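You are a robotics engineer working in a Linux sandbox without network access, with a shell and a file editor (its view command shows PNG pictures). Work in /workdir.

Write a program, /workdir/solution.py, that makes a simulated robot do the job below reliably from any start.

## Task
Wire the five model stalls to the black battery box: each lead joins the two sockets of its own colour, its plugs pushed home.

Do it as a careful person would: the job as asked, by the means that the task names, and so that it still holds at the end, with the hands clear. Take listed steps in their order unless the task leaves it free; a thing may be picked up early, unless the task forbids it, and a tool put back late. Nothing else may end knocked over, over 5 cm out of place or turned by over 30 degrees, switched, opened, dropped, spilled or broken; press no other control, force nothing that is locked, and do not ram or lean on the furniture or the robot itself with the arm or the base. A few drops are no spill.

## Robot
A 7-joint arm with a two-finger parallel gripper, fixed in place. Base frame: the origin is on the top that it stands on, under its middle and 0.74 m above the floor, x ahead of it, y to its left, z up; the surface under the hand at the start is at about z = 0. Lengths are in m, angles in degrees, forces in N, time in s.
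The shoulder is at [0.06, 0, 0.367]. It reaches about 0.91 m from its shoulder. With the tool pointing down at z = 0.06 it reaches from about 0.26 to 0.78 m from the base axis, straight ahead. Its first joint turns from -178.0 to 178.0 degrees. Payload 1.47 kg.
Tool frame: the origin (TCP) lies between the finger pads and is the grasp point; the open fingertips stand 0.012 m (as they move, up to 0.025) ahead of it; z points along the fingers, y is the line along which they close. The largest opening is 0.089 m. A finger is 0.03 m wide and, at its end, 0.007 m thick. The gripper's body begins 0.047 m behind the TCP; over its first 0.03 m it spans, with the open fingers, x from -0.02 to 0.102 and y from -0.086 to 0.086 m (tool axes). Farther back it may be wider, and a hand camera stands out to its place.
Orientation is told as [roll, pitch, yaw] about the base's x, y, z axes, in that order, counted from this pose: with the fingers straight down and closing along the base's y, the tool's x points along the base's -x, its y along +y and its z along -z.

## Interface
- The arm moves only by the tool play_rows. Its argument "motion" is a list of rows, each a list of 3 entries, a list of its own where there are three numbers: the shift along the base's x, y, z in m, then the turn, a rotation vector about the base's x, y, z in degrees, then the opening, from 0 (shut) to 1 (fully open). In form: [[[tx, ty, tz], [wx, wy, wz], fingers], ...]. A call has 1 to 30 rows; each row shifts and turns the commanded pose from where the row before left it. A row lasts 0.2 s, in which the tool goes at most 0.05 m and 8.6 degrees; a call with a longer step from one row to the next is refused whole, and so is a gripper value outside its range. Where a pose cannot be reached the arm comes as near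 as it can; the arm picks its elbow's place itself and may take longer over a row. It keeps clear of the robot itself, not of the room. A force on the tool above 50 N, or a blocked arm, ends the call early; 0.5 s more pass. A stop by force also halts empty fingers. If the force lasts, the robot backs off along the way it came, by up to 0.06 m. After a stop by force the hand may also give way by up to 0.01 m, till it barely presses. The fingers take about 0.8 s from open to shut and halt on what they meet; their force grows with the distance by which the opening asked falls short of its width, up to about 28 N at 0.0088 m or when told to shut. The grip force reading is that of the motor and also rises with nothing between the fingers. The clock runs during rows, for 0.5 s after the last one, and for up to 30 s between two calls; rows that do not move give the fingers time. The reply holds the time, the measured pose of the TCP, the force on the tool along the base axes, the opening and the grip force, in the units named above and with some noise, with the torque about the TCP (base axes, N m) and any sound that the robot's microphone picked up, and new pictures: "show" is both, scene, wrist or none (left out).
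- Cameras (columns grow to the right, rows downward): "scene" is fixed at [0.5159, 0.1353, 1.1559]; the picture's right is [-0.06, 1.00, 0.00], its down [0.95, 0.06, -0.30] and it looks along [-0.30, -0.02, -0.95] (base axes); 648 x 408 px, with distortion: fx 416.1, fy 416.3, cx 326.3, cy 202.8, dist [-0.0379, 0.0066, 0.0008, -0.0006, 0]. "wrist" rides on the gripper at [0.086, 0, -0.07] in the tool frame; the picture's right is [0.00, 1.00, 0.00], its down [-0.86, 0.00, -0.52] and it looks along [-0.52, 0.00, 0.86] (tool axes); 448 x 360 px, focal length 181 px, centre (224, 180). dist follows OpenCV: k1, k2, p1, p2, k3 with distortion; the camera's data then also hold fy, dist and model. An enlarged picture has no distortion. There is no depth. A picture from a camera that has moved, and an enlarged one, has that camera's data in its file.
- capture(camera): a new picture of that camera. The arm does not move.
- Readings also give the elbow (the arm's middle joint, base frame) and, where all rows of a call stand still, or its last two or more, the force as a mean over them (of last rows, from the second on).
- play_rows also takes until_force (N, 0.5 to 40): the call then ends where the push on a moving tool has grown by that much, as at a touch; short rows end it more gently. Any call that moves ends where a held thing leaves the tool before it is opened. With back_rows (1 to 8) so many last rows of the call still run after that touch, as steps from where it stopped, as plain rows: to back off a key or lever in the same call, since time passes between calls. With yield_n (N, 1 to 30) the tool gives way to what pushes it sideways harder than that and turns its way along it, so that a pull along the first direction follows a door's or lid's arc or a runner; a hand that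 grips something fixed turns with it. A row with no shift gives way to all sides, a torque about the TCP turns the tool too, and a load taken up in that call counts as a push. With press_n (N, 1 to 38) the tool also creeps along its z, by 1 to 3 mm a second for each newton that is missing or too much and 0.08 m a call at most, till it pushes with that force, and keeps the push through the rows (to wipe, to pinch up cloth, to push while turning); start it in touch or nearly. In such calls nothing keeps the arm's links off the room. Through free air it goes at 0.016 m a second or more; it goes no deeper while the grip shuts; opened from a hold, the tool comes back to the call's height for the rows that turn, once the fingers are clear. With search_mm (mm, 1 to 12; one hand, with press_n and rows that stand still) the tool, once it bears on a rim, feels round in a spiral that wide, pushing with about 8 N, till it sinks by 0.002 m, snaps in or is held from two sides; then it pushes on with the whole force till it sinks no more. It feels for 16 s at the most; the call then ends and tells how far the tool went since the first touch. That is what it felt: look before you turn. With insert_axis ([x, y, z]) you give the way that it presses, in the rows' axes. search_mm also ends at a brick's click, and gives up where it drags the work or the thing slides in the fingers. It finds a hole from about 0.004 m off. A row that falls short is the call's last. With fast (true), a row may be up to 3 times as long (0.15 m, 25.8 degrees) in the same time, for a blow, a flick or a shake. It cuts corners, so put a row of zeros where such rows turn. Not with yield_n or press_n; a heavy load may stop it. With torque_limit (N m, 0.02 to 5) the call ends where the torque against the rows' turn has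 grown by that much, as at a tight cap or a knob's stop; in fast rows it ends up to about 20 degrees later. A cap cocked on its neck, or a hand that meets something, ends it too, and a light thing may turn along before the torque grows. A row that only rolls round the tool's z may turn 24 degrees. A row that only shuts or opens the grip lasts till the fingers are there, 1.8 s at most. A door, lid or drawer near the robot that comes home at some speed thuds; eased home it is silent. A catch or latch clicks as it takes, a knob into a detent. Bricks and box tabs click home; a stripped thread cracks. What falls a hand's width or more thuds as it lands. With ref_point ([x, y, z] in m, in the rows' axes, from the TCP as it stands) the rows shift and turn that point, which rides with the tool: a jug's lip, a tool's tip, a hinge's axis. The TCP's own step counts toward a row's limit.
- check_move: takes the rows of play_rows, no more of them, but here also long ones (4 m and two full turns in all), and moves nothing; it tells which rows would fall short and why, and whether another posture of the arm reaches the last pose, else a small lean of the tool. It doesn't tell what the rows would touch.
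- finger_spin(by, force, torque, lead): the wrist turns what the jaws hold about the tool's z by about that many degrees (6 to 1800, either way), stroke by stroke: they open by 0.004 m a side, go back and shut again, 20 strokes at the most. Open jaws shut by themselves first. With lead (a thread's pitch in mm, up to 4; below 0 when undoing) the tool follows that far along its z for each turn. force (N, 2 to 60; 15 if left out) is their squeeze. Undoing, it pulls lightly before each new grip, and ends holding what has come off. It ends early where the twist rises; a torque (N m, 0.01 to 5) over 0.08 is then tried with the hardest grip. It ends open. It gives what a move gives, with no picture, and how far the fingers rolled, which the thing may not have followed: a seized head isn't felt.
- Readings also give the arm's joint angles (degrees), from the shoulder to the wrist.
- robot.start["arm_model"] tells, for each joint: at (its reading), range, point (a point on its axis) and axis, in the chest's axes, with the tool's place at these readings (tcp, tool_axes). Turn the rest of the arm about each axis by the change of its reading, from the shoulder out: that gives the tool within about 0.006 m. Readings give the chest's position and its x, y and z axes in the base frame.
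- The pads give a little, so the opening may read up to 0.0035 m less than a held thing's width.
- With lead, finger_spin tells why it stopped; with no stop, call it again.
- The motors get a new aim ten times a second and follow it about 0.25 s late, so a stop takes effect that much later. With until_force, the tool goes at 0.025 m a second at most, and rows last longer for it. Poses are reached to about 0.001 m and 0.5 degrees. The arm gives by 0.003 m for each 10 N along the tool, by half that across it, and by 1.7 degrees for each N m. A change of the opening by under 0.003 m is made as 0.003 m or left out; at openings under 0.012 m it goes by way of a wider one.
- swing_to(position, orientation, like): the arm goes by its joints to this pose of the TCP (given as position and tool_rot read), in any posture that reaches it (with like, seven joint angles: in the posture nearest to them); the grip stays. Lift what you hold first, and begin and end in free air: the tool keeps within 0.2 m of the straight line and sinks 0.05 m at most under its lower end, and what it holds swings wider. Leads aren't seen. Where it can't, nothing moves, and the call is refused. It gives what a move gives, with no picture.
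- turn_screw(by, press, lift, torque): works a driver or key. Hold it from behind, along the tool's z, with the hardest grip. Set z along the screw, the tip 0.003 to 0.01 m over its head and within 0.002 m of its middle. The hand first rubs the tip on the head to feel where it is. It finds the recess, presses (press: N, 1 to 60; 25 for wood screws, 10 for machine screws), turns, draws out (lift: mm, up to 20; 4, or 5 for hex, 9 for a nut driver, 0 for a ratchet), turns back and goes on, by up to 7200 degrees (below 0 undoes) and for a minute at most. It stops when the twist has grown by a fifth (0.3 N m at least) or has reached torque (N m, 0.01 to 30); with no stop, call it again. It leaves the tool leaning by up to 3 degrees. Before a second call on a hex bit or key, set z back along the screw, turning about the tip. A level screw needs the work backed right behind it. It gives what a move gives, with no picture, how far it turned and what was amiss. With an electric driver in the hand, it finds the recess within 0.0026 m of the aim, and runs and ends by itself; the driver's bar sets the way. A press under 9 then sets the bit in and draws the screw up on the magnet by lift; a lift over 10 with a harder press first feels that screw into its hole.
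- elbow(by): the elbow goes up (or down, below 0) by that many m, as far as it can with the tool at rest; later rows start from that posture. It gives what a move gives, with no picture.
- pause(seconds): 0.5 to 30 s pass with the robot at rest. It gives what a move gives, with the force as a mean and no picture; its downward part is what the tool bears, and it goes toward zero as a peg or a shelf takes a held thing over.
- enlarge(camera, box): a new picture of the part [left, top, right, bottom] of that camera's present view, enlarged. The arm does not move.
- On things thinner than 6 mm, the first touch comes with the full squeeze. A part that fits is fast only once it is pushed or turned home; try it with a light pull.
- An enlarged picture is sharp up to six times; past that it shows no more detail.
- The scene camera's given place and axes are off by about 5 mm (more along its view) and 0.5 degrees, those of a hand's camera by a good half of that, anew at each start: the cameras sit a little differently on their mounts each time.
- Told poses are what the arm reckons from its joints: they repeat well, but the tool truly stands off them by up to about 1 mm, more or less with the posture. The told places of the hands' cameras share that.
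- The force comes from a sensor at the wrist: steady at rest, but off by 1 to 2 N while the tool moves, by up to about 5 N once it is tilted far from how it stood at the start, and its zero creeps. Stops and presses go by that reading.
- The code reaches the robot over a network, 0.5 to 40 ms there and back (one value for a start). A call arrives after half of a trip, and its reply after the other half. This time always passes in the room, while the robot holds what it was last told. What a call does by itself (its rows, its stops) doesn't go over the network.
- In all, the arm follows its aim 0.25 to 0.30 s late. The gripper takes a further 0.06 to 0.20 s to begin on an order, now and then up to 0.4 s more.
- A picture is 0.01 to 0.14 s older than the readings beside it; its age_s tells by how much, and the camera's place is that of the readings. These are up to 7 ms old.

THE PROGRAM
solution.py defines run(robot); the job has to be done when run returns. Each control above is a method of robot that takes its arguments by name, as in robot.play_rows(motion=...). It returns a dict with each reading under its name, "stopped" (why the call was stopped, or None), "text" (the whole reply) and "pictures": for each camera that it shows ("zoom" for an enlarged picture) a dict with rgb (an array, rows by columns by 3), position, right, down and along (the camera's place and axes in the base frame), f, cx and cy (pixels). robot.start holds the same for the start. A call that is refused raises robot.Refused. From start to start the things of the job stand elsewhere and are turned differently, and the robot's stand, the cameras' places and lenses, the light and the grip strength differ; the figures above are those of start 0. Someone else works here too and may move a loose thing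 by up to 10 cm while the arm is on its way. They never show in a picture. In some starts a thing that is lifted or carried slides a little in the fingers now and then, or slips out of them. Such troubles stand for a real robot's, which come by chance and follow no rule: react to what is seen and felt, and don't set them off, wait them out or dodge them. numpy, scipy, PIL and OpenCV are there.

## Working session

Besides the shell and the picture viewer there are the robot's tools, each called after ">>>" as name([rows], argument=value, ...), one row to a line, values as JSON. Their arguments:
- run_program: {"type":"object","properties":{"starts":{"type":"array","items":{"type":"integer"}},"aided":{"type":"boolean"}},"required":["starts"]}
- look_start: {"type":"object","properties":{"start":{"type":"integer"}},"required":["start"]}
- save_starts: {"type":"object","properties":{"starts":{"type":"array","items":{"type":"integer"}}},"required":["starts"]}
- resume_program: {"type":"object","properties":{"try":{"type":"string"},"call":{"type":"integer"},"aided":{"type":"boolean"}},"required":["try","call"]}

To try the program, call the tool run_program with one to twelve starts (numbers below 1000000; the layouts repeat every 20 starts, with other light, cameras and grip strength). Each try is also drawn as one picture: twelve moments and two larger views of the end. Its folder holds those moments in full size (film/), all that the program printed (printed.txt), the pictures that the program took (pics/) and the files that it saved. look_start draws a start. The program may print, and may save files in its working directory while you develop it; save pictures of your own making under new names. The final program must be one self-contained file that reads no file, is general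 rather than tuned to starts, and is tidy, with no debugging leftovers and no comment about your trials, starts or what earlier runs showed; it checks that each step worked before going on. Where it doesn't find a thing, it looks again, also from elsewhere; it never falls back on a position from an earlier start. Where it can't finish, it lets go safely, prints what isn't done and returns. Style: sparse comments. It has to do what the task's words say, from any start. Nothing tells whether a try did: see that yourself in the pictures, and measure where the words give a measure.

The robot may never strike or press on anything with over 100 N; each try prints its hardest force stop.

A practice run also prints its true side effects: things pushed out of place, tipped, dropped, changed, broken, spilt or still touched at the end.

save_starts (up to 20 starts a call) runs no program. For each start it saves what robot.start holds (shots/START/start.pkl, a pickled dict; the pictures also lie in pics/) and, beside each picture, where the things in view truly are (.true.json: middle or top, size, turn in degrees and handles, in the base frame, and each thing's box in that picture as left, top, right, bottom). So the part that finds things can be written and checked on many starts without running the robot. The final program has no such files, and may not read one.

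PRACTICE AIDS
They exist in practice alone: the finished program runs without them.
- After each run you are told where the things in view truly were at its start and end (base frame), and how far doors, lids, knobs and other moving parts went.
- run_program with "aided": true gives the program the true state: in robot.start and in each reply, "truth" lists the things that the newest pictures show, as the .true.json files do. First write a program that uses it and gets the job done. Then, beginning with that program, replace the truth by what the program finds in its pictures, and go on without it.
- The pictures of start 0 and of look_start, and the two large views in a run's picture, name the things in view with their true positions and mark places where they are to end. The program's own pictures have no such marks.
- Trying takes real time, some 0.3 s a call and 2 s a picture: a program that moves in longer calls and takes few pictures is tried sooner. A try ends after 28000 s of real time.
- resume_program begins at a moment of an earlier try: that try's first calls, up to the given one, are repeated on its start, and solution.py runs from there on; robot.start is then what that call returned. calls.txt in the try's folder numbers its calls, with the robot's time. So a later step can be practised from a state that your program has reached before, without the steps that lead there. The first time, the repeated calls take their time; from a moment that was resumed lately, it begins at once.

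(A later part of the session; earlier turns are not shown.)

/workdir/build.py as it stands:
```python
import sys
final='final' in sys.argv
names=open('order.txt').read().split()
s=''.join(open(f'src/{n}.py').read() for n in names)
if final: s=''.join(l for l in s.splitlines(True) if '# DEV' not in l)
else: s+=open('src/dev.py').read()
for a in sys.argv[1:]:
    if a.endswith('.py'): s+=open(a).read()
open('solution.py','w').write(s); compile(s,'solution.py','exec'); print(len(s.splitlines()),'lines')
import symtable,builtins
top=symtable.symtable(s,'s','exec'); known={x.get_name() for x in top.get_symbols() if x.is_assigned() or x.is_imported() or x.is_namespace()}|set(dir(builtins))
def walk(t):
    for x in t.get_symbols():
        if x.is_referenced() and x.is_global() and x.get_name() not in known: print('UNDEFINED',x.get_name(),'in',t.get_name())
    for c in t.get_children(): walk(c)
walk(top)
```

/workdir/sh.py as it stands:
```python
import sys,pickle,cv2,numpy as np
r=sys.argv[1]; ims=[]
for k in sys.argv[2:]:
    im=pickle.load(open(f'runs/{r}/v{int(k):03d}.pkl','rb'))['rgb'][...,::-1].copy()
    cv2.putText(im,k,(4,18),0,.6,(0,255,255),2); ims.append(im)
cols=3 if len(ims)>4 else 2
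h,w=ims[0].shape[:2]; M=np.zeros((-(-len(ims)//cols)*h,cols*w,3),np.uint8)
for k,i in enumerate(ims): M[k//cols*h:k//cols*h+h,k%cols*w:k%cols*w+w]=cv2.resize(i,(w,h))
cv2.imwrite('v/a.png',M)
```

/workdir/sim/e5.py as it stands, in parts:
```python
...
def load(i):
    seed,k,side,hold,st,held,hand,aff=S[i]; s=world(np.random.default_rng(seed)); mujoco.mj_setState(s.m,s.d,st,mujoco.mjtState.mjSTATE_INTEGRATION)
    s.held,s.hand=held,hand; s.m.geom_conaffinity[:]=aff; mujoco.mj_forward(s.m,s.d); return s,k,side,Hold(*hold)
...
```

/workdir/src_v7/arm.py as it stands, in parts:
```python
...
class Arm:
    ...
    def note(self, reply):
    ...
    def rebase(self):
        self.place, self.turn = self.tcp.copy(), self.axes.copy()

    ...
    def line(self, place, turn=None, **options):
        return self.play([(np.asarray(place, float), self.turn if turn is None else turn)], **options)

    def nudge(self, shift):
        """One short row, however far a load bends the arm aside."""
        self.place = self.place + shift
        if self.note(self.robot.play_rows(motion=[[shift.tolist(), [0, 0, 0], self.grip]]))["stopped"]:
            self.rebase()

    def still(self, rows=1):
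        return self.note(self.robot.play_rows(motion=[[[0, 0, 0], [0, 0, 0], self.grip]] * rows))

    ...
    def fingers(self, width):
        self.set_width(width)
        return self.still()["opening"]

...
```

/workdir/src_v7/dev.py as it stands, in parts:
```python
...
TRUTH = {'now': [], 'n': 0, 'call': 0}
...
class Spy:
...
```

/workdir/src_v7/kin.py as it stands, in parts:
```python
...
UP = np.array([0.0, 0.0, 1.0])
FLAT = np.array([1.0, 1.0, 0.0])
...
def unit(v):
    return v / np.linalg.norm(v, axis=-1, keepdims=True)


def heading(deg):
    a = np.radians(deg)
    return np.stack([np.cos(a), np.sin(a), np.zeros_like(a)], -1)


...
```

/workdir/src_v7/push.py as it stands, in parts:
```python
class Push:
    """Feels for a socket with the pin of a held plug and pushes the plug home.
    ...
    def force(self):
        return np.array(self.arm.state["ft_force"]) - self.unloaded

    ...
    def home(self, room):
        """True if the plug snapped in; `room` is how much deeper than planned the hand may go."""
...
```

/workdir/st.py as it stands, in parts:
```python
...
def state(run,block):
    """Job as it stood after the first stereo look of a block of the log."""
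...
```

View /workdir/v/a.png

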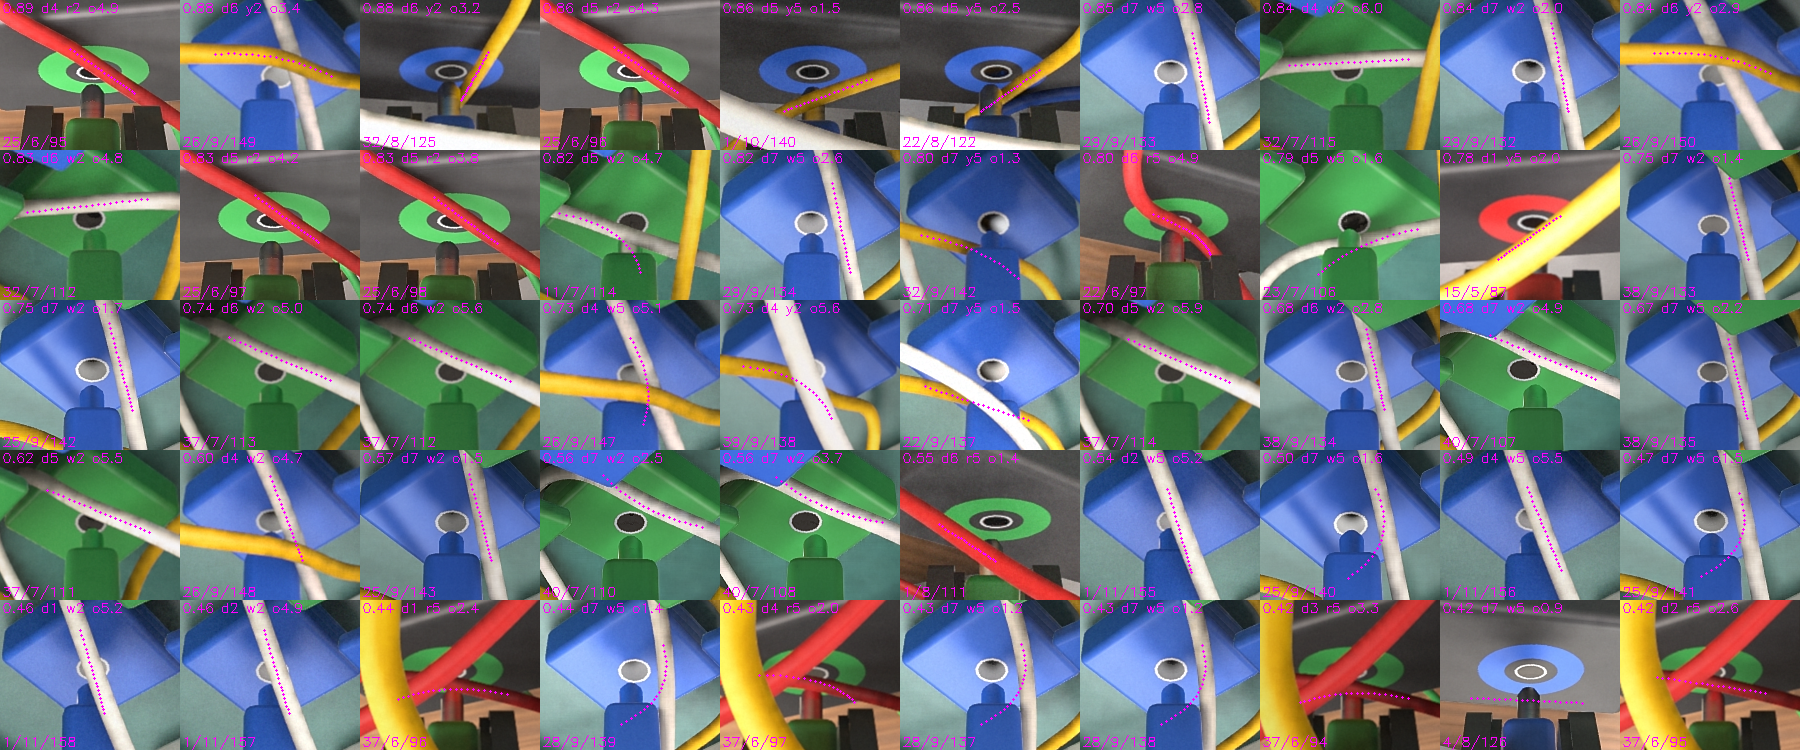

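```bash
cd /workdir; cat exp13.py | head -50; cat st.py; python3 lg.py 035_start37 6 | tail -62 | cut -c1-150
```

```text
TOUCH = {180.3: (0.2646, 0.1601, 0.0866), 191.2: (0.2604, 0.1526, 0.0858), 169.9: (0.2710, -0.0366, 0.0864), 366.1: (0.2774, -0.1212, 0.0867)}
class A2(Arm):
    def __init__(self, robot):
        self.robot = robot; self.grip, self.heard = 0.0, ""; self.note(robot.start); self.rebase()
def run(robot):
    arm = A2(robot); touch = np.array(min(TOUCH.values(), key=lambda t: np.linalg.norm(t - arm.tcp)))
    side = side_and_lean(arm.turn)[0]
    t0 = arm.state['time']
    log(Push(arm, touch + 0.0027 * heading(side) + 0.001 * arm.turn[:, 1]).home(0.003), arm.state['time'] - t0)
exec(open('ov.py').read().split("\nif __"+"name__")[0])
model_error=lambda *a:''
def state(run,block):
    """Job as it stood after the first stereo look of a block of the log."""
    r='runs/'+run; txt=open(r+'/log.txt').read(); x=np.array(re.search(r'calibrate \d+ \[(.*?)\]',txt,re.S).group(1).split(),float)
    n=int(run.split('start')[1]); st=L(f'shots/{n%20}/start.pkl')
    class R: start=st
    j=Job(R); j.mount=x[:6]; j.pose=x[6:]; j.sockets={'white': (3, 5), 'red': (2, 9), 'yellow': (1, 8), 'green': (4, 7), 'blue': (0, 6)}
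    vs=[V(f'{r}/v{k:03d}.pkl',x[:6]) for k in range(4)]; j.cast=cast_of(vs,j.pose)
    def W(k):
        v=V(f'{r}/v{k:03d}.pkl',x[:6]); v.set_cast(j.cast); return v
    j.terrain=Terrain([W(k) for k in range(4)],j.pose)
    B=txt.split('====='); pics=lambda b:[int(m) for m in re.findall(r'# pic (\d+)',b)]
    j.terrain.carve([W(k) for k in pics(B[0])[6:]])
    for b in B[1:block+2]:
        vs=[W(k) for k in pics(b)[:2]]; j.terrain.carve(vs)
    c=b.split()[0]; left=list(map(int,re.findall(r'\d+',b.split(']')[0])))
    H=j.holes(); j.seated={i for i in range(10) if any(np.linalg.norm(p.centre[:2]-H[i,:2])<.005 for v in vs for p in tplugs(v))}|(set(j.sockets[c])-set(left))
    j.views=vs; j.redraw(); j.plugs_in(vs,c,np.mean([v.on_level(np.array([224.,180.]),.02) for v in vs],0)); j.redraw()
    return j,vs,c
CASES=[('024_start4',9),('024_start15',10),('024_start13',14),('024_start1',2),('024_start1',12),('024_start11',10),('024_start7',7),('024_start15',4)]
if __name__=='__main__':
    ims=[]; S=[]
    for run,b in CASES:
        j,vs,c=state(run,b); p=j.loose[c][0]; print(run,c,[(unplaced(p.centre,j.pose).round(3),round(bearing(p.axis)),round(swing_of(p))) for p in j.loose[c]],len(j.terrain.boards))
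        im=vs[0].rgb[...,::-1].copy(); draw(im,vs[0],p,(255,0,255)); ims.append(im)
        t=j.terrain; i,k=np.int32((p.centre[:2]-t.LOW)/t.CELL); h=np.pad(t.hard,100)[i+10:i+190,k-12:k+212]
        ims.append(cv2.resize(cv2.applyColorMap(np.uint8(np.clip(h/.12,0,1)*255),cv2.COLORMAP_JET),None,fx=2,fy=2,interpolation=0))
    sheet(ims,4)
 # 440 play_ u3.5} 604.8 [0.184, 0.2021, 0.1493] [ 31 -8 10 160 31 52 27] 0.0121 [0.1, -0.4, -0.1] g 27.9 
 # 441 play_ 605.6 [0.184, 0.2021, 0.1492] [ 31 -8 10 160 31 52 27] 0.0121 [-0.2, -0.1, -0.3] g 28.1 
LOST MODEL
 HELD (-8.7,0.1,27.6,31) near 0.44 0.42 true(-8.1,-0.1,26.8,31) tiperr 0.9 da 0 prior (-8.8,1.2,27.5,30) near (-8.7,0.1,27.6,31) far (-8.7,0.0,27.6,33
 # 446 play_ u3.5} 607.0 [0.184, 0.2021, 0.1493] [ 31 -8 10 160 31 52 27] 0.0121 [0.0, -0.1, -0.2] g 28.2 
 # 447 play_ u3.5} 607.7 [0.184, 0.2021, 0.1493] [ 31 -8 10 160 31 52 27] 0.0121 [-0.3, -0.3, -0.2] g 28.2 
 # 448 play_ u3.5} 608.5 [0.184, 0.2021, 0.1493] [ 31 -8 10 160 31 52 27] 0.0121 [0.1, -0.2, -0.1] g 27.3 
 # 449 play_ u3.5} 609.2 [0.184, 0.2021, 0.1493] [ 31 -8 10 160 31 52 27] 0.0121 [-0.3, -0.1, -0.3] g 28.2 
 # 450 play_ u3.5} 610.0 [0.1836, 0.2002, 0.1488] [ 31 -9 9 162 34 51 28] 0.0121 [-0.1, -0.3, -0.5] g 28.2 
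 # 451 play_ u3.5} 610.8 [0.1838, 0.1982, 0.1489] [ 30 -11 8 163 36 50 30] 0.0121 [-0.1, -0.1, -0.1] g 28.2 
 # 452 play_ u3.5} 611.5 [0.1829, 0.1958, 0.1488] [ 30 -12 8 165 39 49 32] 0.0121 [-0.3, -0.5, -0.5] g 28.3 
 # 453 play_ u3.5} 612.3 [0.1821, 0.1938, 0.1488] [ 29 -14 7 167 42 49 33] 0.0121 [-0.1, -0.5, -0.2] g 28.4 
 # 454 play_ 613.0 [0.1819, 0.1943, 0.1487] [ 30 -14 7 167 42 49 33] 0.0121 [-0.1, -0.1, -0.5] g 28.0 
LOST MODEL
 HELD (-8.7,-0.2,27.7,31) near 0.45 0.45 true(-8.2,-0.0,26.8,30) tiperr 0.9 da 0 prior (-8.7,0.1,27.6,31) near (-8.7,-0.2,27.7,31) far (-8.0,-0.2,26.9
 # 458 play_ 620.2 [0.1782, 0.1879, 0.0963] [ 30 0 10 167 52 37 22] 0.0121 [-0.6, -0.5, -0.4] g 27.7 
 # 459 play_ 622.9 [0.1808, 0.1938, 0.0888] [ 30 3 11 165 54 36 20] 0.0121 [-0.3, -0.2, -0.2] g 28.1 
 HELD (-8.4,-0.2,27.3,30) near 0.40 0.40 true(-8.1,-0.5,27.7,31) tiperr 0.7 da -1 prior (-8.7,-0.2,27.7,31) near (-8.4,-0.2,27.3,30) far (-8.3,-0.1,27
 odd 3.32 61
 # 461 play_ 624.0 [0.175, 0.191, 0.0901] [ 30 1 12 167 55 35 21] 0.0121 [-0.3, -0.2, -0.4] g 27.9 
 # 462 play_ u2.5} 626.1 [0.1754, 0.1915, 0.0844] [ 30 3 12 166 56 34 20] 0.0121 [-0.2, -0.1, -0.3] g 28.1 STOP 8: ed; the commanded pos
NOTE sweep 26 30 -0.3
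 # 463 play_ 626.9 [0.1753, 0.1912, 0.0855] [ 30 3 12 166 56 34 20] 0.0121 [-0.2, -0.2, -0.4] g 28.1 
 # 464 play_ u4} 629.4 [0.2075, 0.2071, 0.0848] [ 29 7 10 160 51 35 22] 0.0121 [-0.6, -0.4, 0.0] g 28.1 
 # 465 play_ 631.4 [0.1804, 0.1934, 0.09] [ 30 2 12 166 54 35 21] 0.0121 [-0.3, 0.0, -0.4] g 27.9 
 HELD (-8.3,-0.1,27.4,30) near 0.41 0.41 true(-7.9,-0.4,27.4,31) tiperr 0.6 da -0 prior (-8.4,-0.2,27.3,30) near (-8.3,-0.1,27.4,30) far (-8.2,-0.1,27
 odd 2.56 61
 # 467 play_ 632.4 [0.1752, 0.1908, 0.0905] [ 30 1 12 167 55 35 20] 0.0121 [-0.4, -0.3, -0.3] g 28.0 
 # 468 play_ u2.5} 634.9 [0.1755, 0.1905, 0.0845] [ 30 3 12 166 56 34 18] 0.0121 [-0.1, -0.4, 0.2] g 27.9 STOP 10: ed; the commanded po
NOTE sweep 28 30 -0.1
 # 469 play_ 635.7 [0.1752, 0.1914, 0.0854] [ 30 3 12 166 56 34 19] 0.0121 [-0.2, -0.3, -0.5] g 28.4 
 # 470 play_ u4} 638.2 [0.2073, 0.2079, 0.0847] [ 29 8 10 160 51 35 22] 0.0121 [-0.8, -0.1, -0.2] g 28.7 
 # 471 play_ 640.2 [0.1814, 0.1935, 0.0899] [ 29 3 11 165 54 36 21] 0.0121 [-0.2, -0.2, -0.3] g 28.0 
 HELD (-8.3,-0.1,27.4,29) near 0.39 0.40 true(-7.6,-0.3,27.4,29) tiperr 0.8 da -0 prior (-8.3,-0.1,27.4,30) near (-8.3,-0.1,27.4,29) far (-9.2,-0.1,28
 odd 2.44 61
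 # 473 play_ 641.2 [0.187, 0.1963, 0.0907] [ 30 3 12 165 52 35 22] 0.0121 [-0.4, -0.4, -0.2] g 27.9 
 # 474 play_ u2.5} 643.3 [0.1871, 0.1962, 0.0868] [ 30 4 12 164 53 34 21] 0.0121 [-0.7, -0.3, 2.0] g 27.5 STOP 8: ed; the commanded pos
NOTE sweep 203 12 1.8
 # 475 play_ 644.0 [0.187, 0.1961, 0.0868] [ 30 4 12 164 53 34 21] 0.0121 [-0.6, -0.2, 1.9] g 27.7 
 # 476 play_ u4} 645.6 [0.1705, 0.1897, 0.0866] [ 30 2 13 167 57 34 20] 0.0121 [-0.1, -0.1, -0.4] g 28.5 
 # 477 play_ 646.9 [0.181, 0.1939, 0.0894] [ 30 2 12 166 55 34 21] 0.0121 [-0.4, -0.3, -0.3] g 28.4 
 HELD (-8.5,0.0,27.1,30) near 0.40 0.42 true(-8.4,-0.7,26.8,31) tiperr 0.8 da -1 prior (-8.3,-0.1,27.4,29) near (-8.5,0.0,27.1,30) far (-8.1,-0.0,26.8
 odd 1.98 61
 # 479 play_ 647.9 [0.1811, 0.194, 0.0894] [ 30 2 12 166 54 34 22] 0.0121 [-0.2, 0.0, -0.6] g 27.9 
 # 480 play_ 648.9 [0.1811, 0.194, 0.0893] [ 30 2 12 166 54 34 22] 0.0121 [-0.1, -0.1, -0.3] g 27.7 
 # 481 play_ 650.0 [0.1811, 0.1941, 0.0862] [ 30 3 12 166 55 34 21] 0.0121 [-0.3, -0.2, -0.3] g 27.6 
 # 482 play_ 650.8 [0.1813, 0.1942, 0.085] [ 30 4 12 165 55 34 20] 0.0121 [-0.4, -0.1, -0.4] g 28.1 
 # 483 play_ 651.5 [0.1808, 0.1941, 0.0839] [ 30 4 12 165 56 33 20] 0.0121 [-1.1, -0.2, 0.9] g 28.2 
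 # 484 play_ 652.3 [0.181, 0.1942, 0.0825] [ 30 4 12 165 56 33 20] 0.0121 [-0.9, -0.4, 2.3] g 27.8 
 # 485 play_ 653.0 [0.1811, 0.1941, 0.0811] [ 30 5 12 165 56 33 19] 0.0121 [-1.0, -0.6, 3.7] g 27.2 
 # 486 play_ 653.8 [0.1811, 0.194, 0.0805] [ 30 5 12 165 57 33 19] 0.0121 [-2.0, 1.2, 5.9] g 28.3 
 # 487 play_ 654.5 [0.1811, 0.194, 0.0795] [ 30 6 12 165 57 33 19] 0.0121 [-1.5, -0.9, 7.9] g 27.7 
 # 488 play_ 655.3 [0.181, 0.194, 0.0782] [ 30 6 12 165 57 33 18] 0.0121 [-1.9, 1.0, 9.4] g 27.8 
 # 489 play_ 656.0 [0.181, 0.194, 0.0768] [ 30 6 12 165 58 32 18] 0.0121 [-1.2, -0.9, 9.9] g 28.0 
 # 490 play_ 656.8 [0.181, 0.1938, 0.0764] [ 30 6 12 165 58 32 17] 0.0121 [-1.0, 0.8, 12.5] g 28.2 snap 
 # 491 play_ 657.5 [0.181, 0.194, 0.0751] [ 30 7 12 164 58 32 17] 0.0121 [-0.4, -1.3, 13.3] g 28.1 
press [0. 0.] 3@-1.9 4@-3.3 6@-3.9 8@-4.9 10@-6.2 10@-7.6 13@-8.0 14@-9.3 snap
DEPTH True vis 0.6/0.34 true 1 pic 98
 # 493 play_ 659.6 [0.181, 0.194, 0.0751] [ 30 7 12 164 58 32 17] 0.0199 [-0.4, -0.3, -0.3] g 0.1 
 # 494 play_ u3.5} 663.0 [0.2092, 0.1756, 0.1317] [ 24 -8 7 165 40 45 28] 0.0199 [-0.3, -0.2, -0.5] g 0.0 
 # 496 play_ u3.5} 668.3 [0.2089, 0.175, 0.2499] [ 20 -32 6 160 29 72 42] 0.0199 [-0.3, -0.3, -0.7] g 0.0 
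6:green [4, 7] 562.4
```

```bash
cd /workdir && sed -n 455,462p runs/035_start37/calls.txt | cut -c1-200; cat > exp14.py <<'E'

class A2(Arm):
    def __init__(self, robot):
        self.robot = robot; self.grip, self.heard = 0.0, ""; self.note(robot.start); self.rebase()
def run(robot):
    robot = Spy(robot); arm = A2(robot); touch = np.array([0.1811, 0.1941, 0.0844]); turn = arm.turn
    def look(tag):
        robot.enlarge(camera='wrist', box=[156, 150, 292, 259])
        T = [(t['centre'], t['tilt']) for t in TRUTH['now'] if t['name'] == 'green plug' and np.linalg.norm(np.array(t['centre']) - arm.tcp) < 0.06]
        M = [(t['centre'], t['yaw']) for t in TRUTH['now'] if t['name'].startswith('model')]
        print(tag, T, M, arm.state['ft_force'], arm.tcp)
    look('start')
    arm.line(touch + 0.005 * UP)
    p = Push(arm, touch); print(p.home(0.003)); look('home')
    axis = touch + turn @ np.array([-0.0084, -0.0002, 0.0273]) - arm.tcp
    def relax(tag):
        arm.nudge(arm.tcp + 0.0005 * UP - arm.place); arm.fingers(0.0155); arm.still(4); look(tag); arm.fingers(0.0)
    relax('relaxed')
    p.peak = 22; p.spot = arm.tcp
    def push(most):
        for _ in range(12):
            if p.force()[2] > most: break
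            arm.nudge(-0.0015 * UP + FLAT * (0.5 * (p.spot - arm.tcp) - 0.0003 * unit(p.spot * FLAT)))
    push(23); look('pushed'); relax('relaxed')
    for amp in (10, 20):
        push(16); base = arm.place.copy(); centre = base + axis * FLAT
        poses = []
        for a in (amp, -amp, amp, -amp, 0):
            R = Rotation.from_euler('z', a, degrees=True).as_matrix()
            poses.append((centre + R @ (base - centre), R @ turn))
        rows = arm.rows(poses, 0.01, 4.0)
        for k in range(0, len(rows), 30):
            arm.note(robot.play_rows(motion=rows[k:k + 30]))
        look('twisted'); relax('relaxed')
E
python3 build.py exp14.py
```

```text
455 613.0 s enlarge
456 613.2 s capture
457 613.4 s enlarge
458 620.2 s play_rows
459 622.9 s play_rows
460 623.0 s enlarge
461 624.0 s play_rows
462 626.1 s play_rows
1863 lines
```

>>> resume_program(try="035_start37", call=459, aided=true)

```text
start 37: the program ran to its end; ended at 676 s after 54 calls; force stops 0; side effects: green lead a is still touched; picture: runs/036_start37/film.png
truly, at the start (base frame, m): red lead middle [0.305, 0.418, 0.016]; red plug middle [0.183, 0.436, 0.02], turned -89.0 degrees; red plug middle [0.184, 0.394, 0.02], turned -89.0 degrees; yellow lead middle [0.263, -0.153, 0.016]; yellow plug middle [0.141, -0.134, 0.02], turned -89.0 degrees; yellow plug middle [0.142, -0.175, 0.02], turned -89.0 degrees; green lead middle [0.264, -0.237, 0.016]; green plug middle [0.142, -0.218, 0.02], turned -89.0 degrees; green plug middle [0.143, -0.259, 0.02], turned -89.0 degrees; blue lead middle [0.303, 0.498, 0.016]; blue plug middle [0.181, 0.516, 0.02], turned -89.0 degrees; blue plug middle [0.182, 0.474, 0.02], turned -89.0 degrees; white lead middle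 [0.307, 0.338, 0.016]; white plug middle [0.185, 0.356, 0.02], turned -89.0 degrees; white plug middle [0.186, 0.314, 0.02], turned -89.0 degrees; wide lead board middle [0.279, 0.418, 0.007], turned -89.0 degrees
truly, at the end (base frame, m): red lead middle [0.188, 0.177, 0.057]; red plug middle [0.244, 0.228, 0.043], turned -29.0 degrees; red plug middle [0.162, 0.101, 0.056], turned 78.0 degrees; yellow lead middle [0.2, 0.074, 0.081]; yellow plug middle [0.243, 0.164, 0.042], turned 59.0 degrees; yellow plug middle [0.162, 0.049, 0.056], turned 121.0 degrees; green lead middle [0.115, 0.251, 0.043]; green plug middle [0.163, 0.206, 0.057], turned 60.0 degrees; green plug middle [0.235, 0.351, 0.02], turned -49.0 degrees; blue lead middle [0.303, 0.498, 0.016]; blue plug middle [0.181, 0.516, 0.02], turned -89.0 degrees; blue plug middle [0.182, 0.474, 0.02], turned -89.0 degrees; white lead middle [0.217, 0.1, 0.06]; white plug middle [0.163, 0.153, 0.057], turned 66.0 degrees; model stall street middle [0.232, 0.1, 0.04], turned -91.0 degrees; wide lead board middle [0.279, 0.418, 0.007], turned -89.0 degrees
start [([0.163, 0.205, 0.07], 0)] [([0.232, 0.1, 0.04], -91.0)] [-0.3, -0.2, -0.2] [0.1806 0.1938 0.0888]
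True
home [([0.164, 0.205, 0.057], 1)] [([0.232, 0.1, 0.04], -91.0)] [-0.3, 0.6, 14.9] [0.1813 0.1935 0.0755]
relaxed [([0.162, 0.205, 0.058], 4)] [([0.232, 0.1, 0.04], -91.0)] [-0.6, -0.3, -0.3] [0.1825 0.1943 0.0756]
pushed [([0.163, 0.205, 0.057], 3)] [([0.232, 0.1, 0.04], -91.0)] [-1.2, -2.7, 24.6] [0.1824 0.1933 0.0736]
relaxed [([0.162, 0.206, 0.057], 4)] [([0.232, 0.1, 0.04], -91.0)] [-0.5, -0.2, -0.2] [0.1835 0.1933 0.074 ]
twisted [([0.162, 0.206, 0.057], 4)] [([0.232, 0.1, 0.04], -91.0)] [1.5, -4.6, 14.3] [0.1828 0.1928 0.0727]
relaxed [([0.162, 0.205, 0.057], 4)] [([0.232, 0.1, 0.04], -91.0)] [-0.4, -0.2, -0.4] [0.1832 0.193  0.0728]
twisted [([0.162, 0.206, 0.057], 4)] [([0.232, 0.1, 0.04], -91.0)] [-0.3, -6.5, 19.4] [0.1824 0.1932 0.0714]
relaxed [([0.163, 0.205, 0.057], 3)] [([0.232, 0.1, 0.04], -91.0)] [-0.5, -0.1, -0.4] [0.1831 0.1935 0.0715]
```

```bash
cd /workdir; python3 sh.py 036_start37 0 1 2 4 6 8
```

```text
(no output)
```

View /workdir/v/a.png

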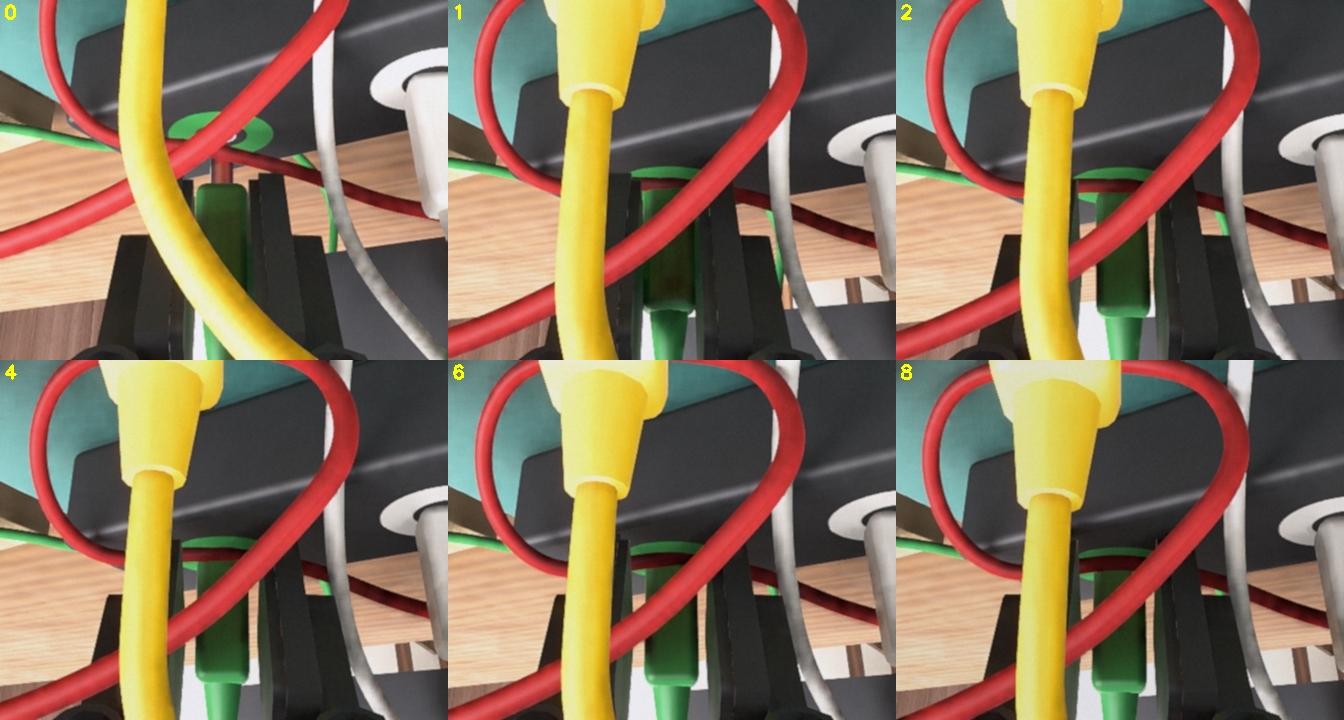

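```bash
cd /workdir && cat > exp14.py <<'E'

class A2(Arm):
    def __init__(self, robot):
        self.robot = robot; self.grip, self.heard = 0.0, ""; self.note(robot.start); self.rebase()
def run(robot):
    robot = Spy(robot); arm = A2(robot); touch = np.array([0.1811, 0.1941, 0.0844]); turn = arm.turn
    def look(tag):
        robot.enlarge(camera='wrist', box=[156, 130, 292, 239])
    look('start')
    for h in (0.012, 0.02, 0.035):
        arm.line(touch + h * UP, step=0.01); look('up')
        arm.line(touch + 0.005 * UP, step=0.01); look('down')
    way = heading(203.0)
    arm.line(touch + 0.03 * UP, step=0.01); arm.line(touch + 0.03 * UP - 0.015 * way); arm.line(touch + 0.001 * UP - 0.015 * way, step=0.005, until_force=2.5); look('')
    arm.line(touch + 0.001 * UP + 0.012 * way, step=0.004); arm.line(touch + 0.006 * UP + 0.012 * way); arm.line(touch + 0.005 * UP); look('')
E
python3 build.py exp14.py
```

```text
1844 lines
```

>>> resume_program(try="035_start37", call=459, aided=true)

```text
start 37: the program ran to its end; ended at 636 s after 21 calls; force stops 0; side effects: green lead a is still touched; red lead is still touched; picture: runs/037_start37/film.png
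truly, at the start (base frame, m): red lead middle [0.305, 0.418, 0.016]; red plug middle [0.183, 0.436, 0.02], turned -89.0 degrees; red plug middle [0.184, 0.394, 0.02], turned -89.0 degrees; yellow lead middle [0.263, -0.153, 0.016]; yellow plug middle [0.141, -0.134, 0.02], turned -89.0 degrees; yellow plug middle [0.142, -0.175, 0.02], turned -89.0 degrees; green lead middle [0.264, -0.237, 0.016]; green plug middle [0.142, -0.218, 0.02], turned -89.0 degrees; green plug middle [0.143, -0.259, 0.02], turned -89.0 degrees; blue lead middle [0.303, 0.498, 0.016]; blue plug middle [0.181, 0.516, 0.02], turned -89.0 degrees; blue plug middle [0.182, 0.474, 0.02], turned -89.0 degrees; white lead middle [0.307, 0.338, 0.016]; white plug middle [0.185, 0.356, 0.02], turned -89.0 degrees; white plug middle [0.186, 0.314, 0.02], turned -89.0 degrees; wide lead board middle [0.279, 0.418, 0.007], turned -89.0 degrees
truly, at the end (base frame, m): red lead middle [0.179, 0.183, 0.058]; red plug middle [0.243, 0.228, 0.043], turned -30.0 degrees; red plug middle [0.162, 0.101, 0.056], turned 79.0 degrees; yellow lead middle [0.2, 0.074, 0.081]; yellow plug middle [0.243, 0.164, 0.042], turned 59.0 degrees; yellow plug middle [0.162, 0.049, 0.056], turned 121.0 degrees; green lead middle [0.117, 0.249, 0.046]; green plug middle [0.164, 0.205, 0.07], turned 59.0 degrees; green plug middle [0.234, 0.351, 0.02], turned -50.0 degrees; blue lead middle [0.303, 0.498, 0.016]; blue plug middle [0.181, 0.516, 0.02], turned -89.0 degrees; blue plug middle [0.182, 0.474, 0.02], turned -89.0 degrees; white lead middle [0.217, 0.101, 0.06]; white plug middle [0.163, 0.153, 0.057], turned 67.0 degrees; model stall street middle [0.232, 0.1, 0.04], turned -91.0 degrees; wide lead board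 middle [0.279, 0.418, 0.007], turned -89.0 degrees
```

```bash
cd /workdir; python3 sh.py 037_start37 0 1 2 3 4 5 6 7 8
```

```text
(no output)
```

View /workdir/v/a.png

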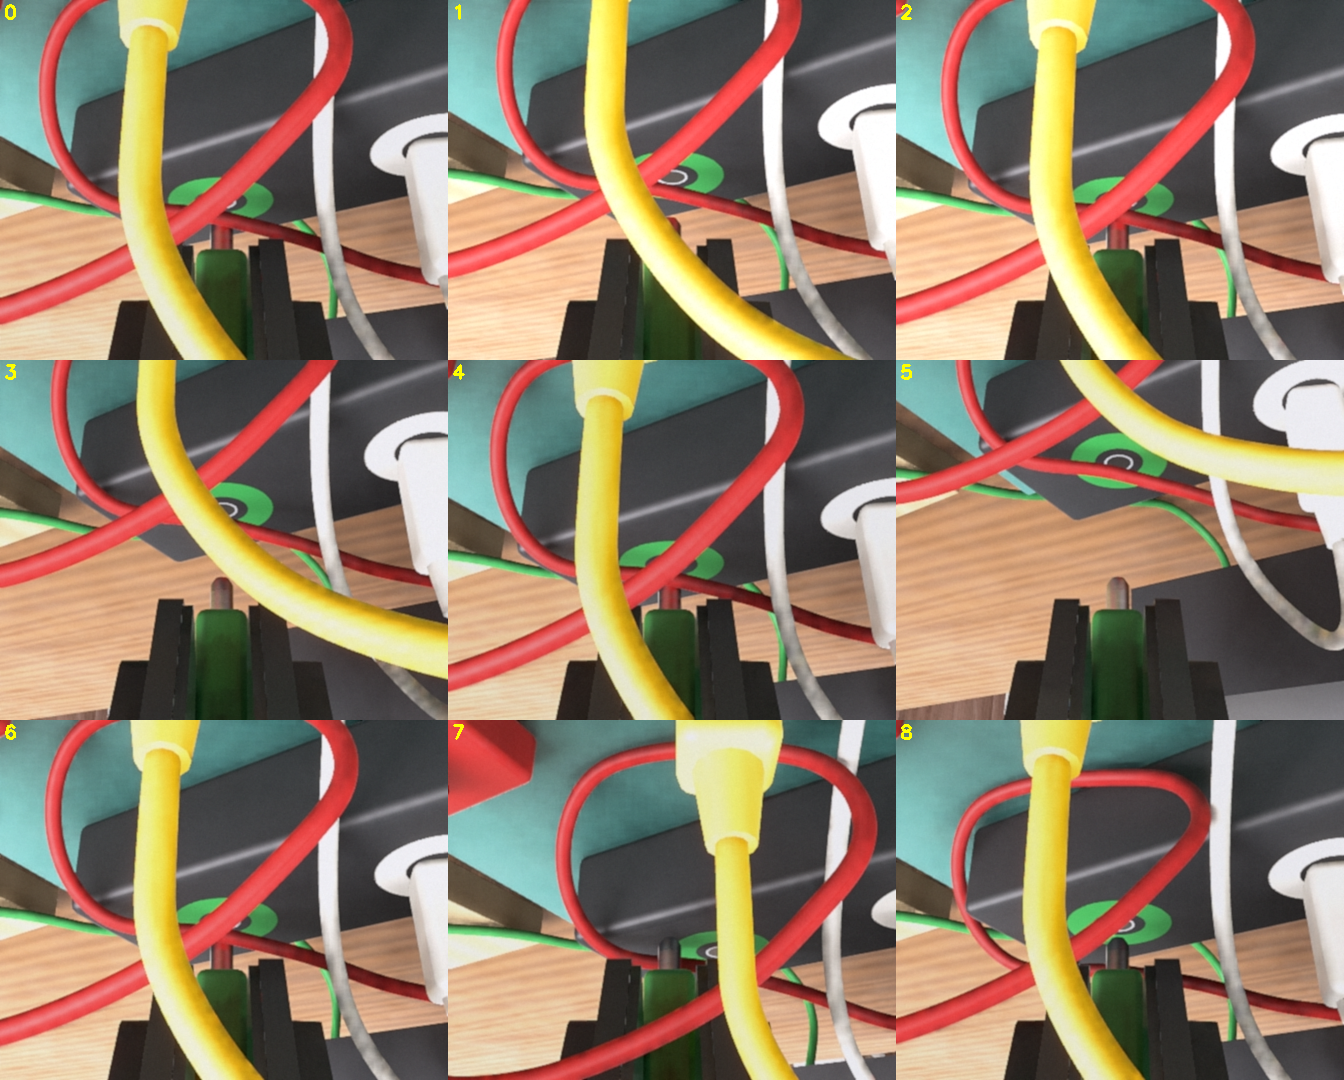

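```bash
cd /workdir && python3 - <<'E'
import pickle,glob,json,numpy as np
f=sorted(glob.glob('runs/035_start22/v*.pkl'))[-1]
for t in pickle.load(open(f,'rb'))['truth']:
    if 'lead' in t['name'] or 'model' in t['name']: print(t)
for n in range(20):
    T=json.load(open(glob.glob(f'shots/{n}/pics/*scene*.true.json')[0])); T=T if isinstance(T,list) else T.get('things',T)
    m=[t for t in T if t['name'].startswith('model')][0]; a=np.radians(m['yaw']+90); R=np.array([[np.cos(a),np.sin(a)],[-np.sin(a),np.cos(a)]])
    print(n,m['centre'][:2],m['yaw']+90,[(t['name'][:12],(R@(np.array(t.get('centre',t.get('top'))[:2])-m['centre'][:2])).round(2).tolist(),np.round(t.get('size',[0]),2).tolist(),t.get('yaw')) for t in T if not t['name'].endswith(('plug','lead')) and t is not m])
E
```

```text
{'name': 'red lead', 'centre': [0.186, 0.182, 0.062], 'corners': [[0.142, 0.118, 0.088], [0.165, 0.102, 0.084], [0.245, 0.231, 0.07], [0.177, 0.235, 0.052]], 'top_z': 0.098}
{'name': 'yellow lead', 'centre': [0.198, 0.047, 0.059], 'corners': [[0.137, 0.008, 0.071], [0.183, -0.023, 0.047], [0.244, 0.166, 0.065], [0.244, 0.166, 0.065]], 'top_z': 0.098}
{'name': 'green lead', 'centre': [0.183, 0.208, 0.065], 'corners': [[0.121, 0.229, 0.095], [0.244, 0.103, 0.065], [0.244, 0.103, 0.065], [0.169, 0.269, 0.03]], 'top_z': 0.102}
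{'name': 'blue lead', 'centre': [0.195, -0.025, 0.086], 'corners': [[0.158, -0.006, 0.102], [0.136, -0.064, 0.106], [0.236, -0.052, 0.093], [0.244, 0.039, 0.078]], 'top_z': 0.117}
{'name': 'white lead', 'centre': [0.21, 0.104, 0.061], 'corners': [[0.152, 0.171, 0.086], [0.247, -0.025, 0.083], [0.247, -0.025, 0.083], [0.207, 0.173, 0.028]], 'top_z': 0.098}
{'name': 'model stall street', 'centre': [0.235, 0.102, 0.04], 'size': [0.33, 0.21, 0.081], 'yaw': -90.0, 'tilt': 0, 'foot_top_z': [0.0, 0.081]}Traceback (most recent call last):
  File "<stdin>", line 7, in <module>
IndexError: list index out of range
```

```bash
cd /workdir && python3 - <<'E'
import glob,cv2,numpy as np
ims=[]
for r in sorted(glob.glob('runs/035_*')):
    im=cv2.imread(sorted(glob.glob(r+'/film/*'))[-1]); cv2.putText(im,r[14:],(5,20),0,.7,(255,0,255),2); ims.append(im)
f=cv2.imread('runs/035_start23/film.png'); cv2.imwrite('v/b.png',f)
ims=[cv2.imread(r+'/film.png')[600:] for r in sorted(glob.glob('runs/035_*'))]
cv2.imwrite('v/a.png',np.vstack([np.hstack([i[:,:640] for i in ims[k:k+3]]) for k in range(0,12,3)]))
E
```

```text
(no output)
```

View /workdir/v/b.png

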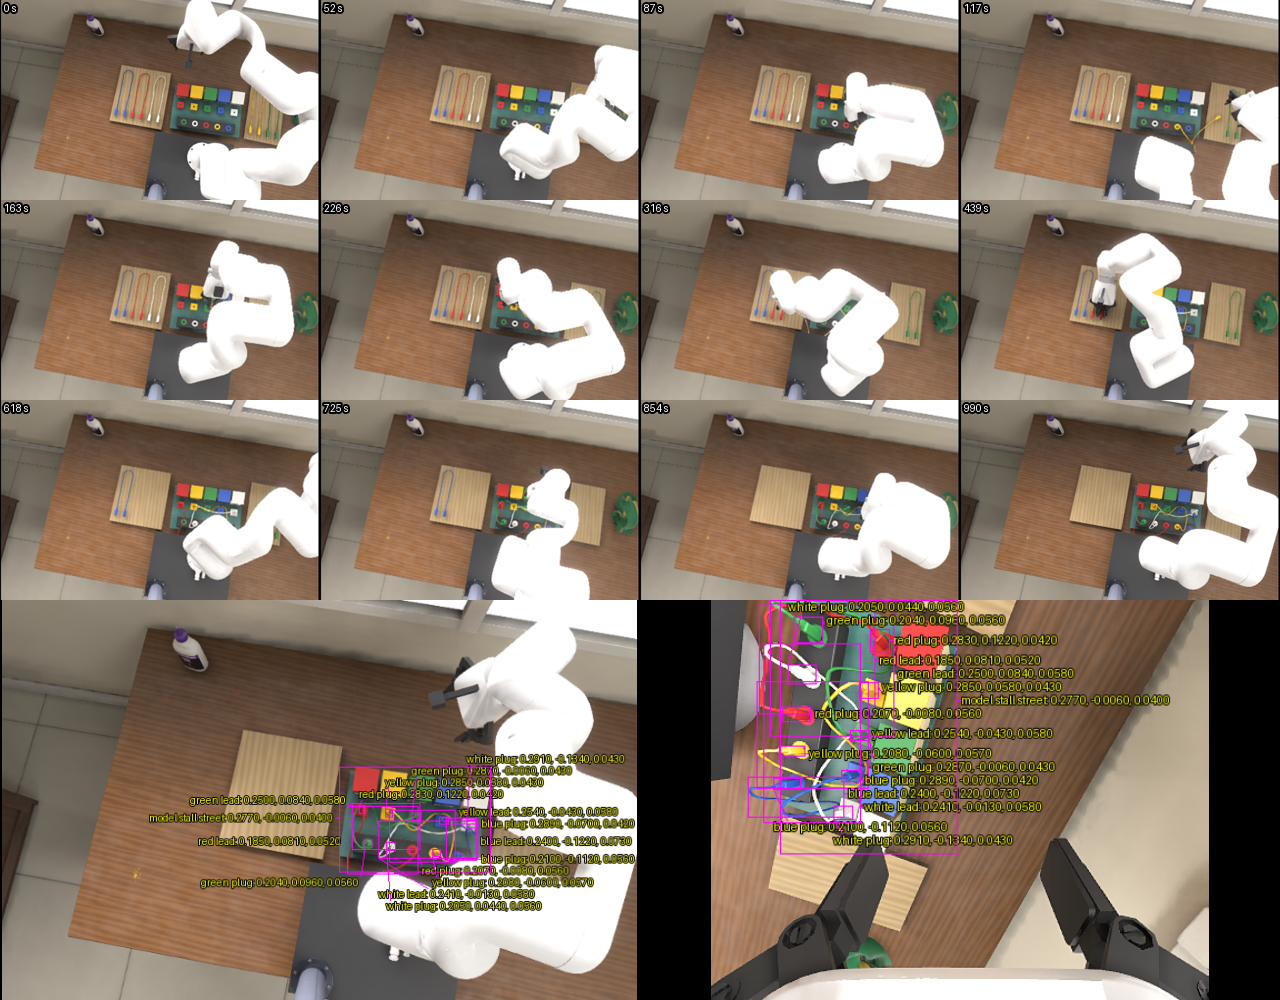

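```bash
cd /workdir && cat > ext.py <<'E'
import pickle,glob,json,sys,numpy as np
for r in sorted(glob.glob(f'runs/{sys.argv[1]}_*')):
    T={}
    for f in sorted(glob.glob(r+'/v*.pkl'))[-2:]:
        for t in pickle.load(open(f,'rb'))['truth'] or []: T[t['name']]=t
    m=T['model stall street']
    print(r[14:],m['centre'][:2],m['yaw']+90,[(k[0],round(min(c[0] for c in t['corners'])-m['centre'][0],3),min(t['corners'])[1:]) for k,t in T.items() if k.endswith('lead') and min(c[0] for c in t['corners'])-m['centre'][0]<-.085])
E
python3 ext.py 035; ls shots | head -50 | tr '\n' ' '; ls shots/900000 shots/900000/*/
```

```text
22 [0.235, 0.102] 0.0 [('r', -0.093, [0.118, 0.088]), ('y', -0.098, [0.008, 0.071]), ('g', -0.114, [0.229, 0.095]), ('b', -0.099, [-0.064, 0.106])]
23 [0.277, -0.006] 2.0 [('r', -0.155, [0.097, 0.026]), ('y', -0.085, [-0.082, 0.073]), ('g', -0.089, [0.103, 0.086]), ('b', -0.101, [-0.136, 0.077]), ('w', -0.1, [0.065, 0.062])]
25 [0.289, -0.001] 2.0 [('r', -0.095, [0.03, 0.078]), ('y', -0.092, [-0.107, 0.071]), ('g', -0.113, [0.14, 0.066]), ('b', -0.113, [-0.161, 0.023]), ('w', -0.089, [0.057, 0.082])]
26 [0.267, -0.053] -1.0 [('r', -0.16, [0.057, 0.04]), ('y', -0.088, [-0.146, 0.075]), ('b', -0.092, [-0.228, 0.063]), ('w', -0.086, [0.012, 0.079])]
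28 [0.289, -0.01] 0.0 [('r', -0.093, [0.014, 0.075]), ('y', -0.087, [-0.08, 0.077]), ('g', -0.106, [0.133, 0.069]), ('b', -0.106, [-0.134, 0.076])]
29 [0.282, 0.056] -1.0 [('r', -0.151, [0.166, 0.024]), ('g', -0.086, [0.182, 0.089]), ('b', -0.11, [-0.07, 0.077])]
30 [0.267, 0.059] 0.0 [('r', -0.153, [0.166, 0.026]), ('y', -0.086, [-0.007, 0.079]), ('g', -0.095, [0.19, 0.071]), ('b', -0.108, [-0.07, 0.071])]
32 [0.233, 0.09] 2.0 [('r', -0.131, [0.231, 0.047]), ('y', -0.096, [-0.006, 0.068]), ('g', -0.119, [0.226, 0.095]), ('b', -0.116, [-0.069, 0.022]), ('w', -0.091, [0.153, 0.076])]
37 [0.232, 0.1] -1.0 [('r', -0.094, [0.124, 0.081]), ('y', -0.088, [0.018, 0.116]), ('g', -0.087, [0.236, 0.081]), ('b', -0.094, [-0.035, 0.076]), ('w', -0.085, [0.173, 0.083])]
38 [0.282, 0.001] -1.0 [('r', -0.152, [0.112, 0.026]), ('y', -0.087, [-0.065, 0.08]), ('g', -0.092, [0.134, 0.08]), ('b', -0.106, [-0.124, 0.077]), ('w', -0.086, [0.063, 0.081])]
39 [0.275, -0.05] 0.0 [('r', -0.154, [0.062, 0.034]), ('y', -0.093, [-0.146, 0.078]), ('g', -0.096, [0.08, 0.071]), ('b', -0.106, [-0.179, 0.073]), ('w', -0.085, [0.02, 0.081])]
40 [0.275, -0.05] 0.0 [('r', -0.163, [0.054, 0.036]), ('g', -0.094, [0.082, 0.081]), ('b', -0.109, [-0.218, 0.042])]
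0 1 10 11 12 13 14 15 16 17 18 19 2 3 4 5 6 7 8 9 900000 900001 900002 900003 900004 900005 900006 900007 900008 900009 900010 900011 900012 900013 900014 900015 900016 900017 900018 900019 900020 900021 900022 900023 900024 900025 900026 900027 900028 900029 shots/900000:
pics
start.pkl

shots/900000/pics/:
000_scene.json
000_scene.png
000_scene.true.json
000_wrist.json
000_wrist.png
000_wrist.true.json
```

```bash
cd /workdir && python3 - <<'E'
import pickle,glob,json,numpy as np
for n in range(20):
    T=json.load(open(f'shots/{900000+n}/pics/000_scene.true.json')); T=T if isinstance(T,list) else [v for v in T.values() if isinstance(v,list)][0]
    ms=[t for t in T if t['name'].startswith('model')]
    if not ms: print(n,'none'); continue
    m=ms[0]; a=np.radians(m['yaw']+90); R=np.array([[np.cos(a),np.sin(a)],[-np.sin(a),np.cos(a)]])
    print(n,m['centre'][:2],m['yaw']+90,[(t['name'][:6],(R@(np.array(t.get('centre',t.get('top'))[:2])-m['centre'][:2])).round(2).tolist(),np.round(t.get('size',[0])[:2],2).tolist(),t.get('yaw')) for t in T if not t['name'].endswith(('plug','lead')) and t is not m])
E
```

```text
0 [0.275, -0.05] 0.0 [('narrow', [0.03, -0.31], [0.17, 0.28], -98.0)]
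1 none
2 none
3 [0.277, -0.006] 2.0 []
4 none
5 [0.289, -0.001] 2.0 [('wide l', [-0.01, 0.32], [0.25, 0.28], -87.0)]
6 [0.267, -0.054] -1.0 []
7 none
8 none
9 [0.282, 0.056] -1.0 []
10 [0.267, 0.059] 0.0 []
11 none
12 none
13 [0.269, 0.046] 4.0 []
14 none
15 [0.265, 0.002] 2.0 []
16 none
17 [0.232, 0.1] -1.0 [('narrow', [0.01, -0.29], [0.17, 0.28], -89.0)]
18 [0.282, 0.001] -1.0 []
19 none
```

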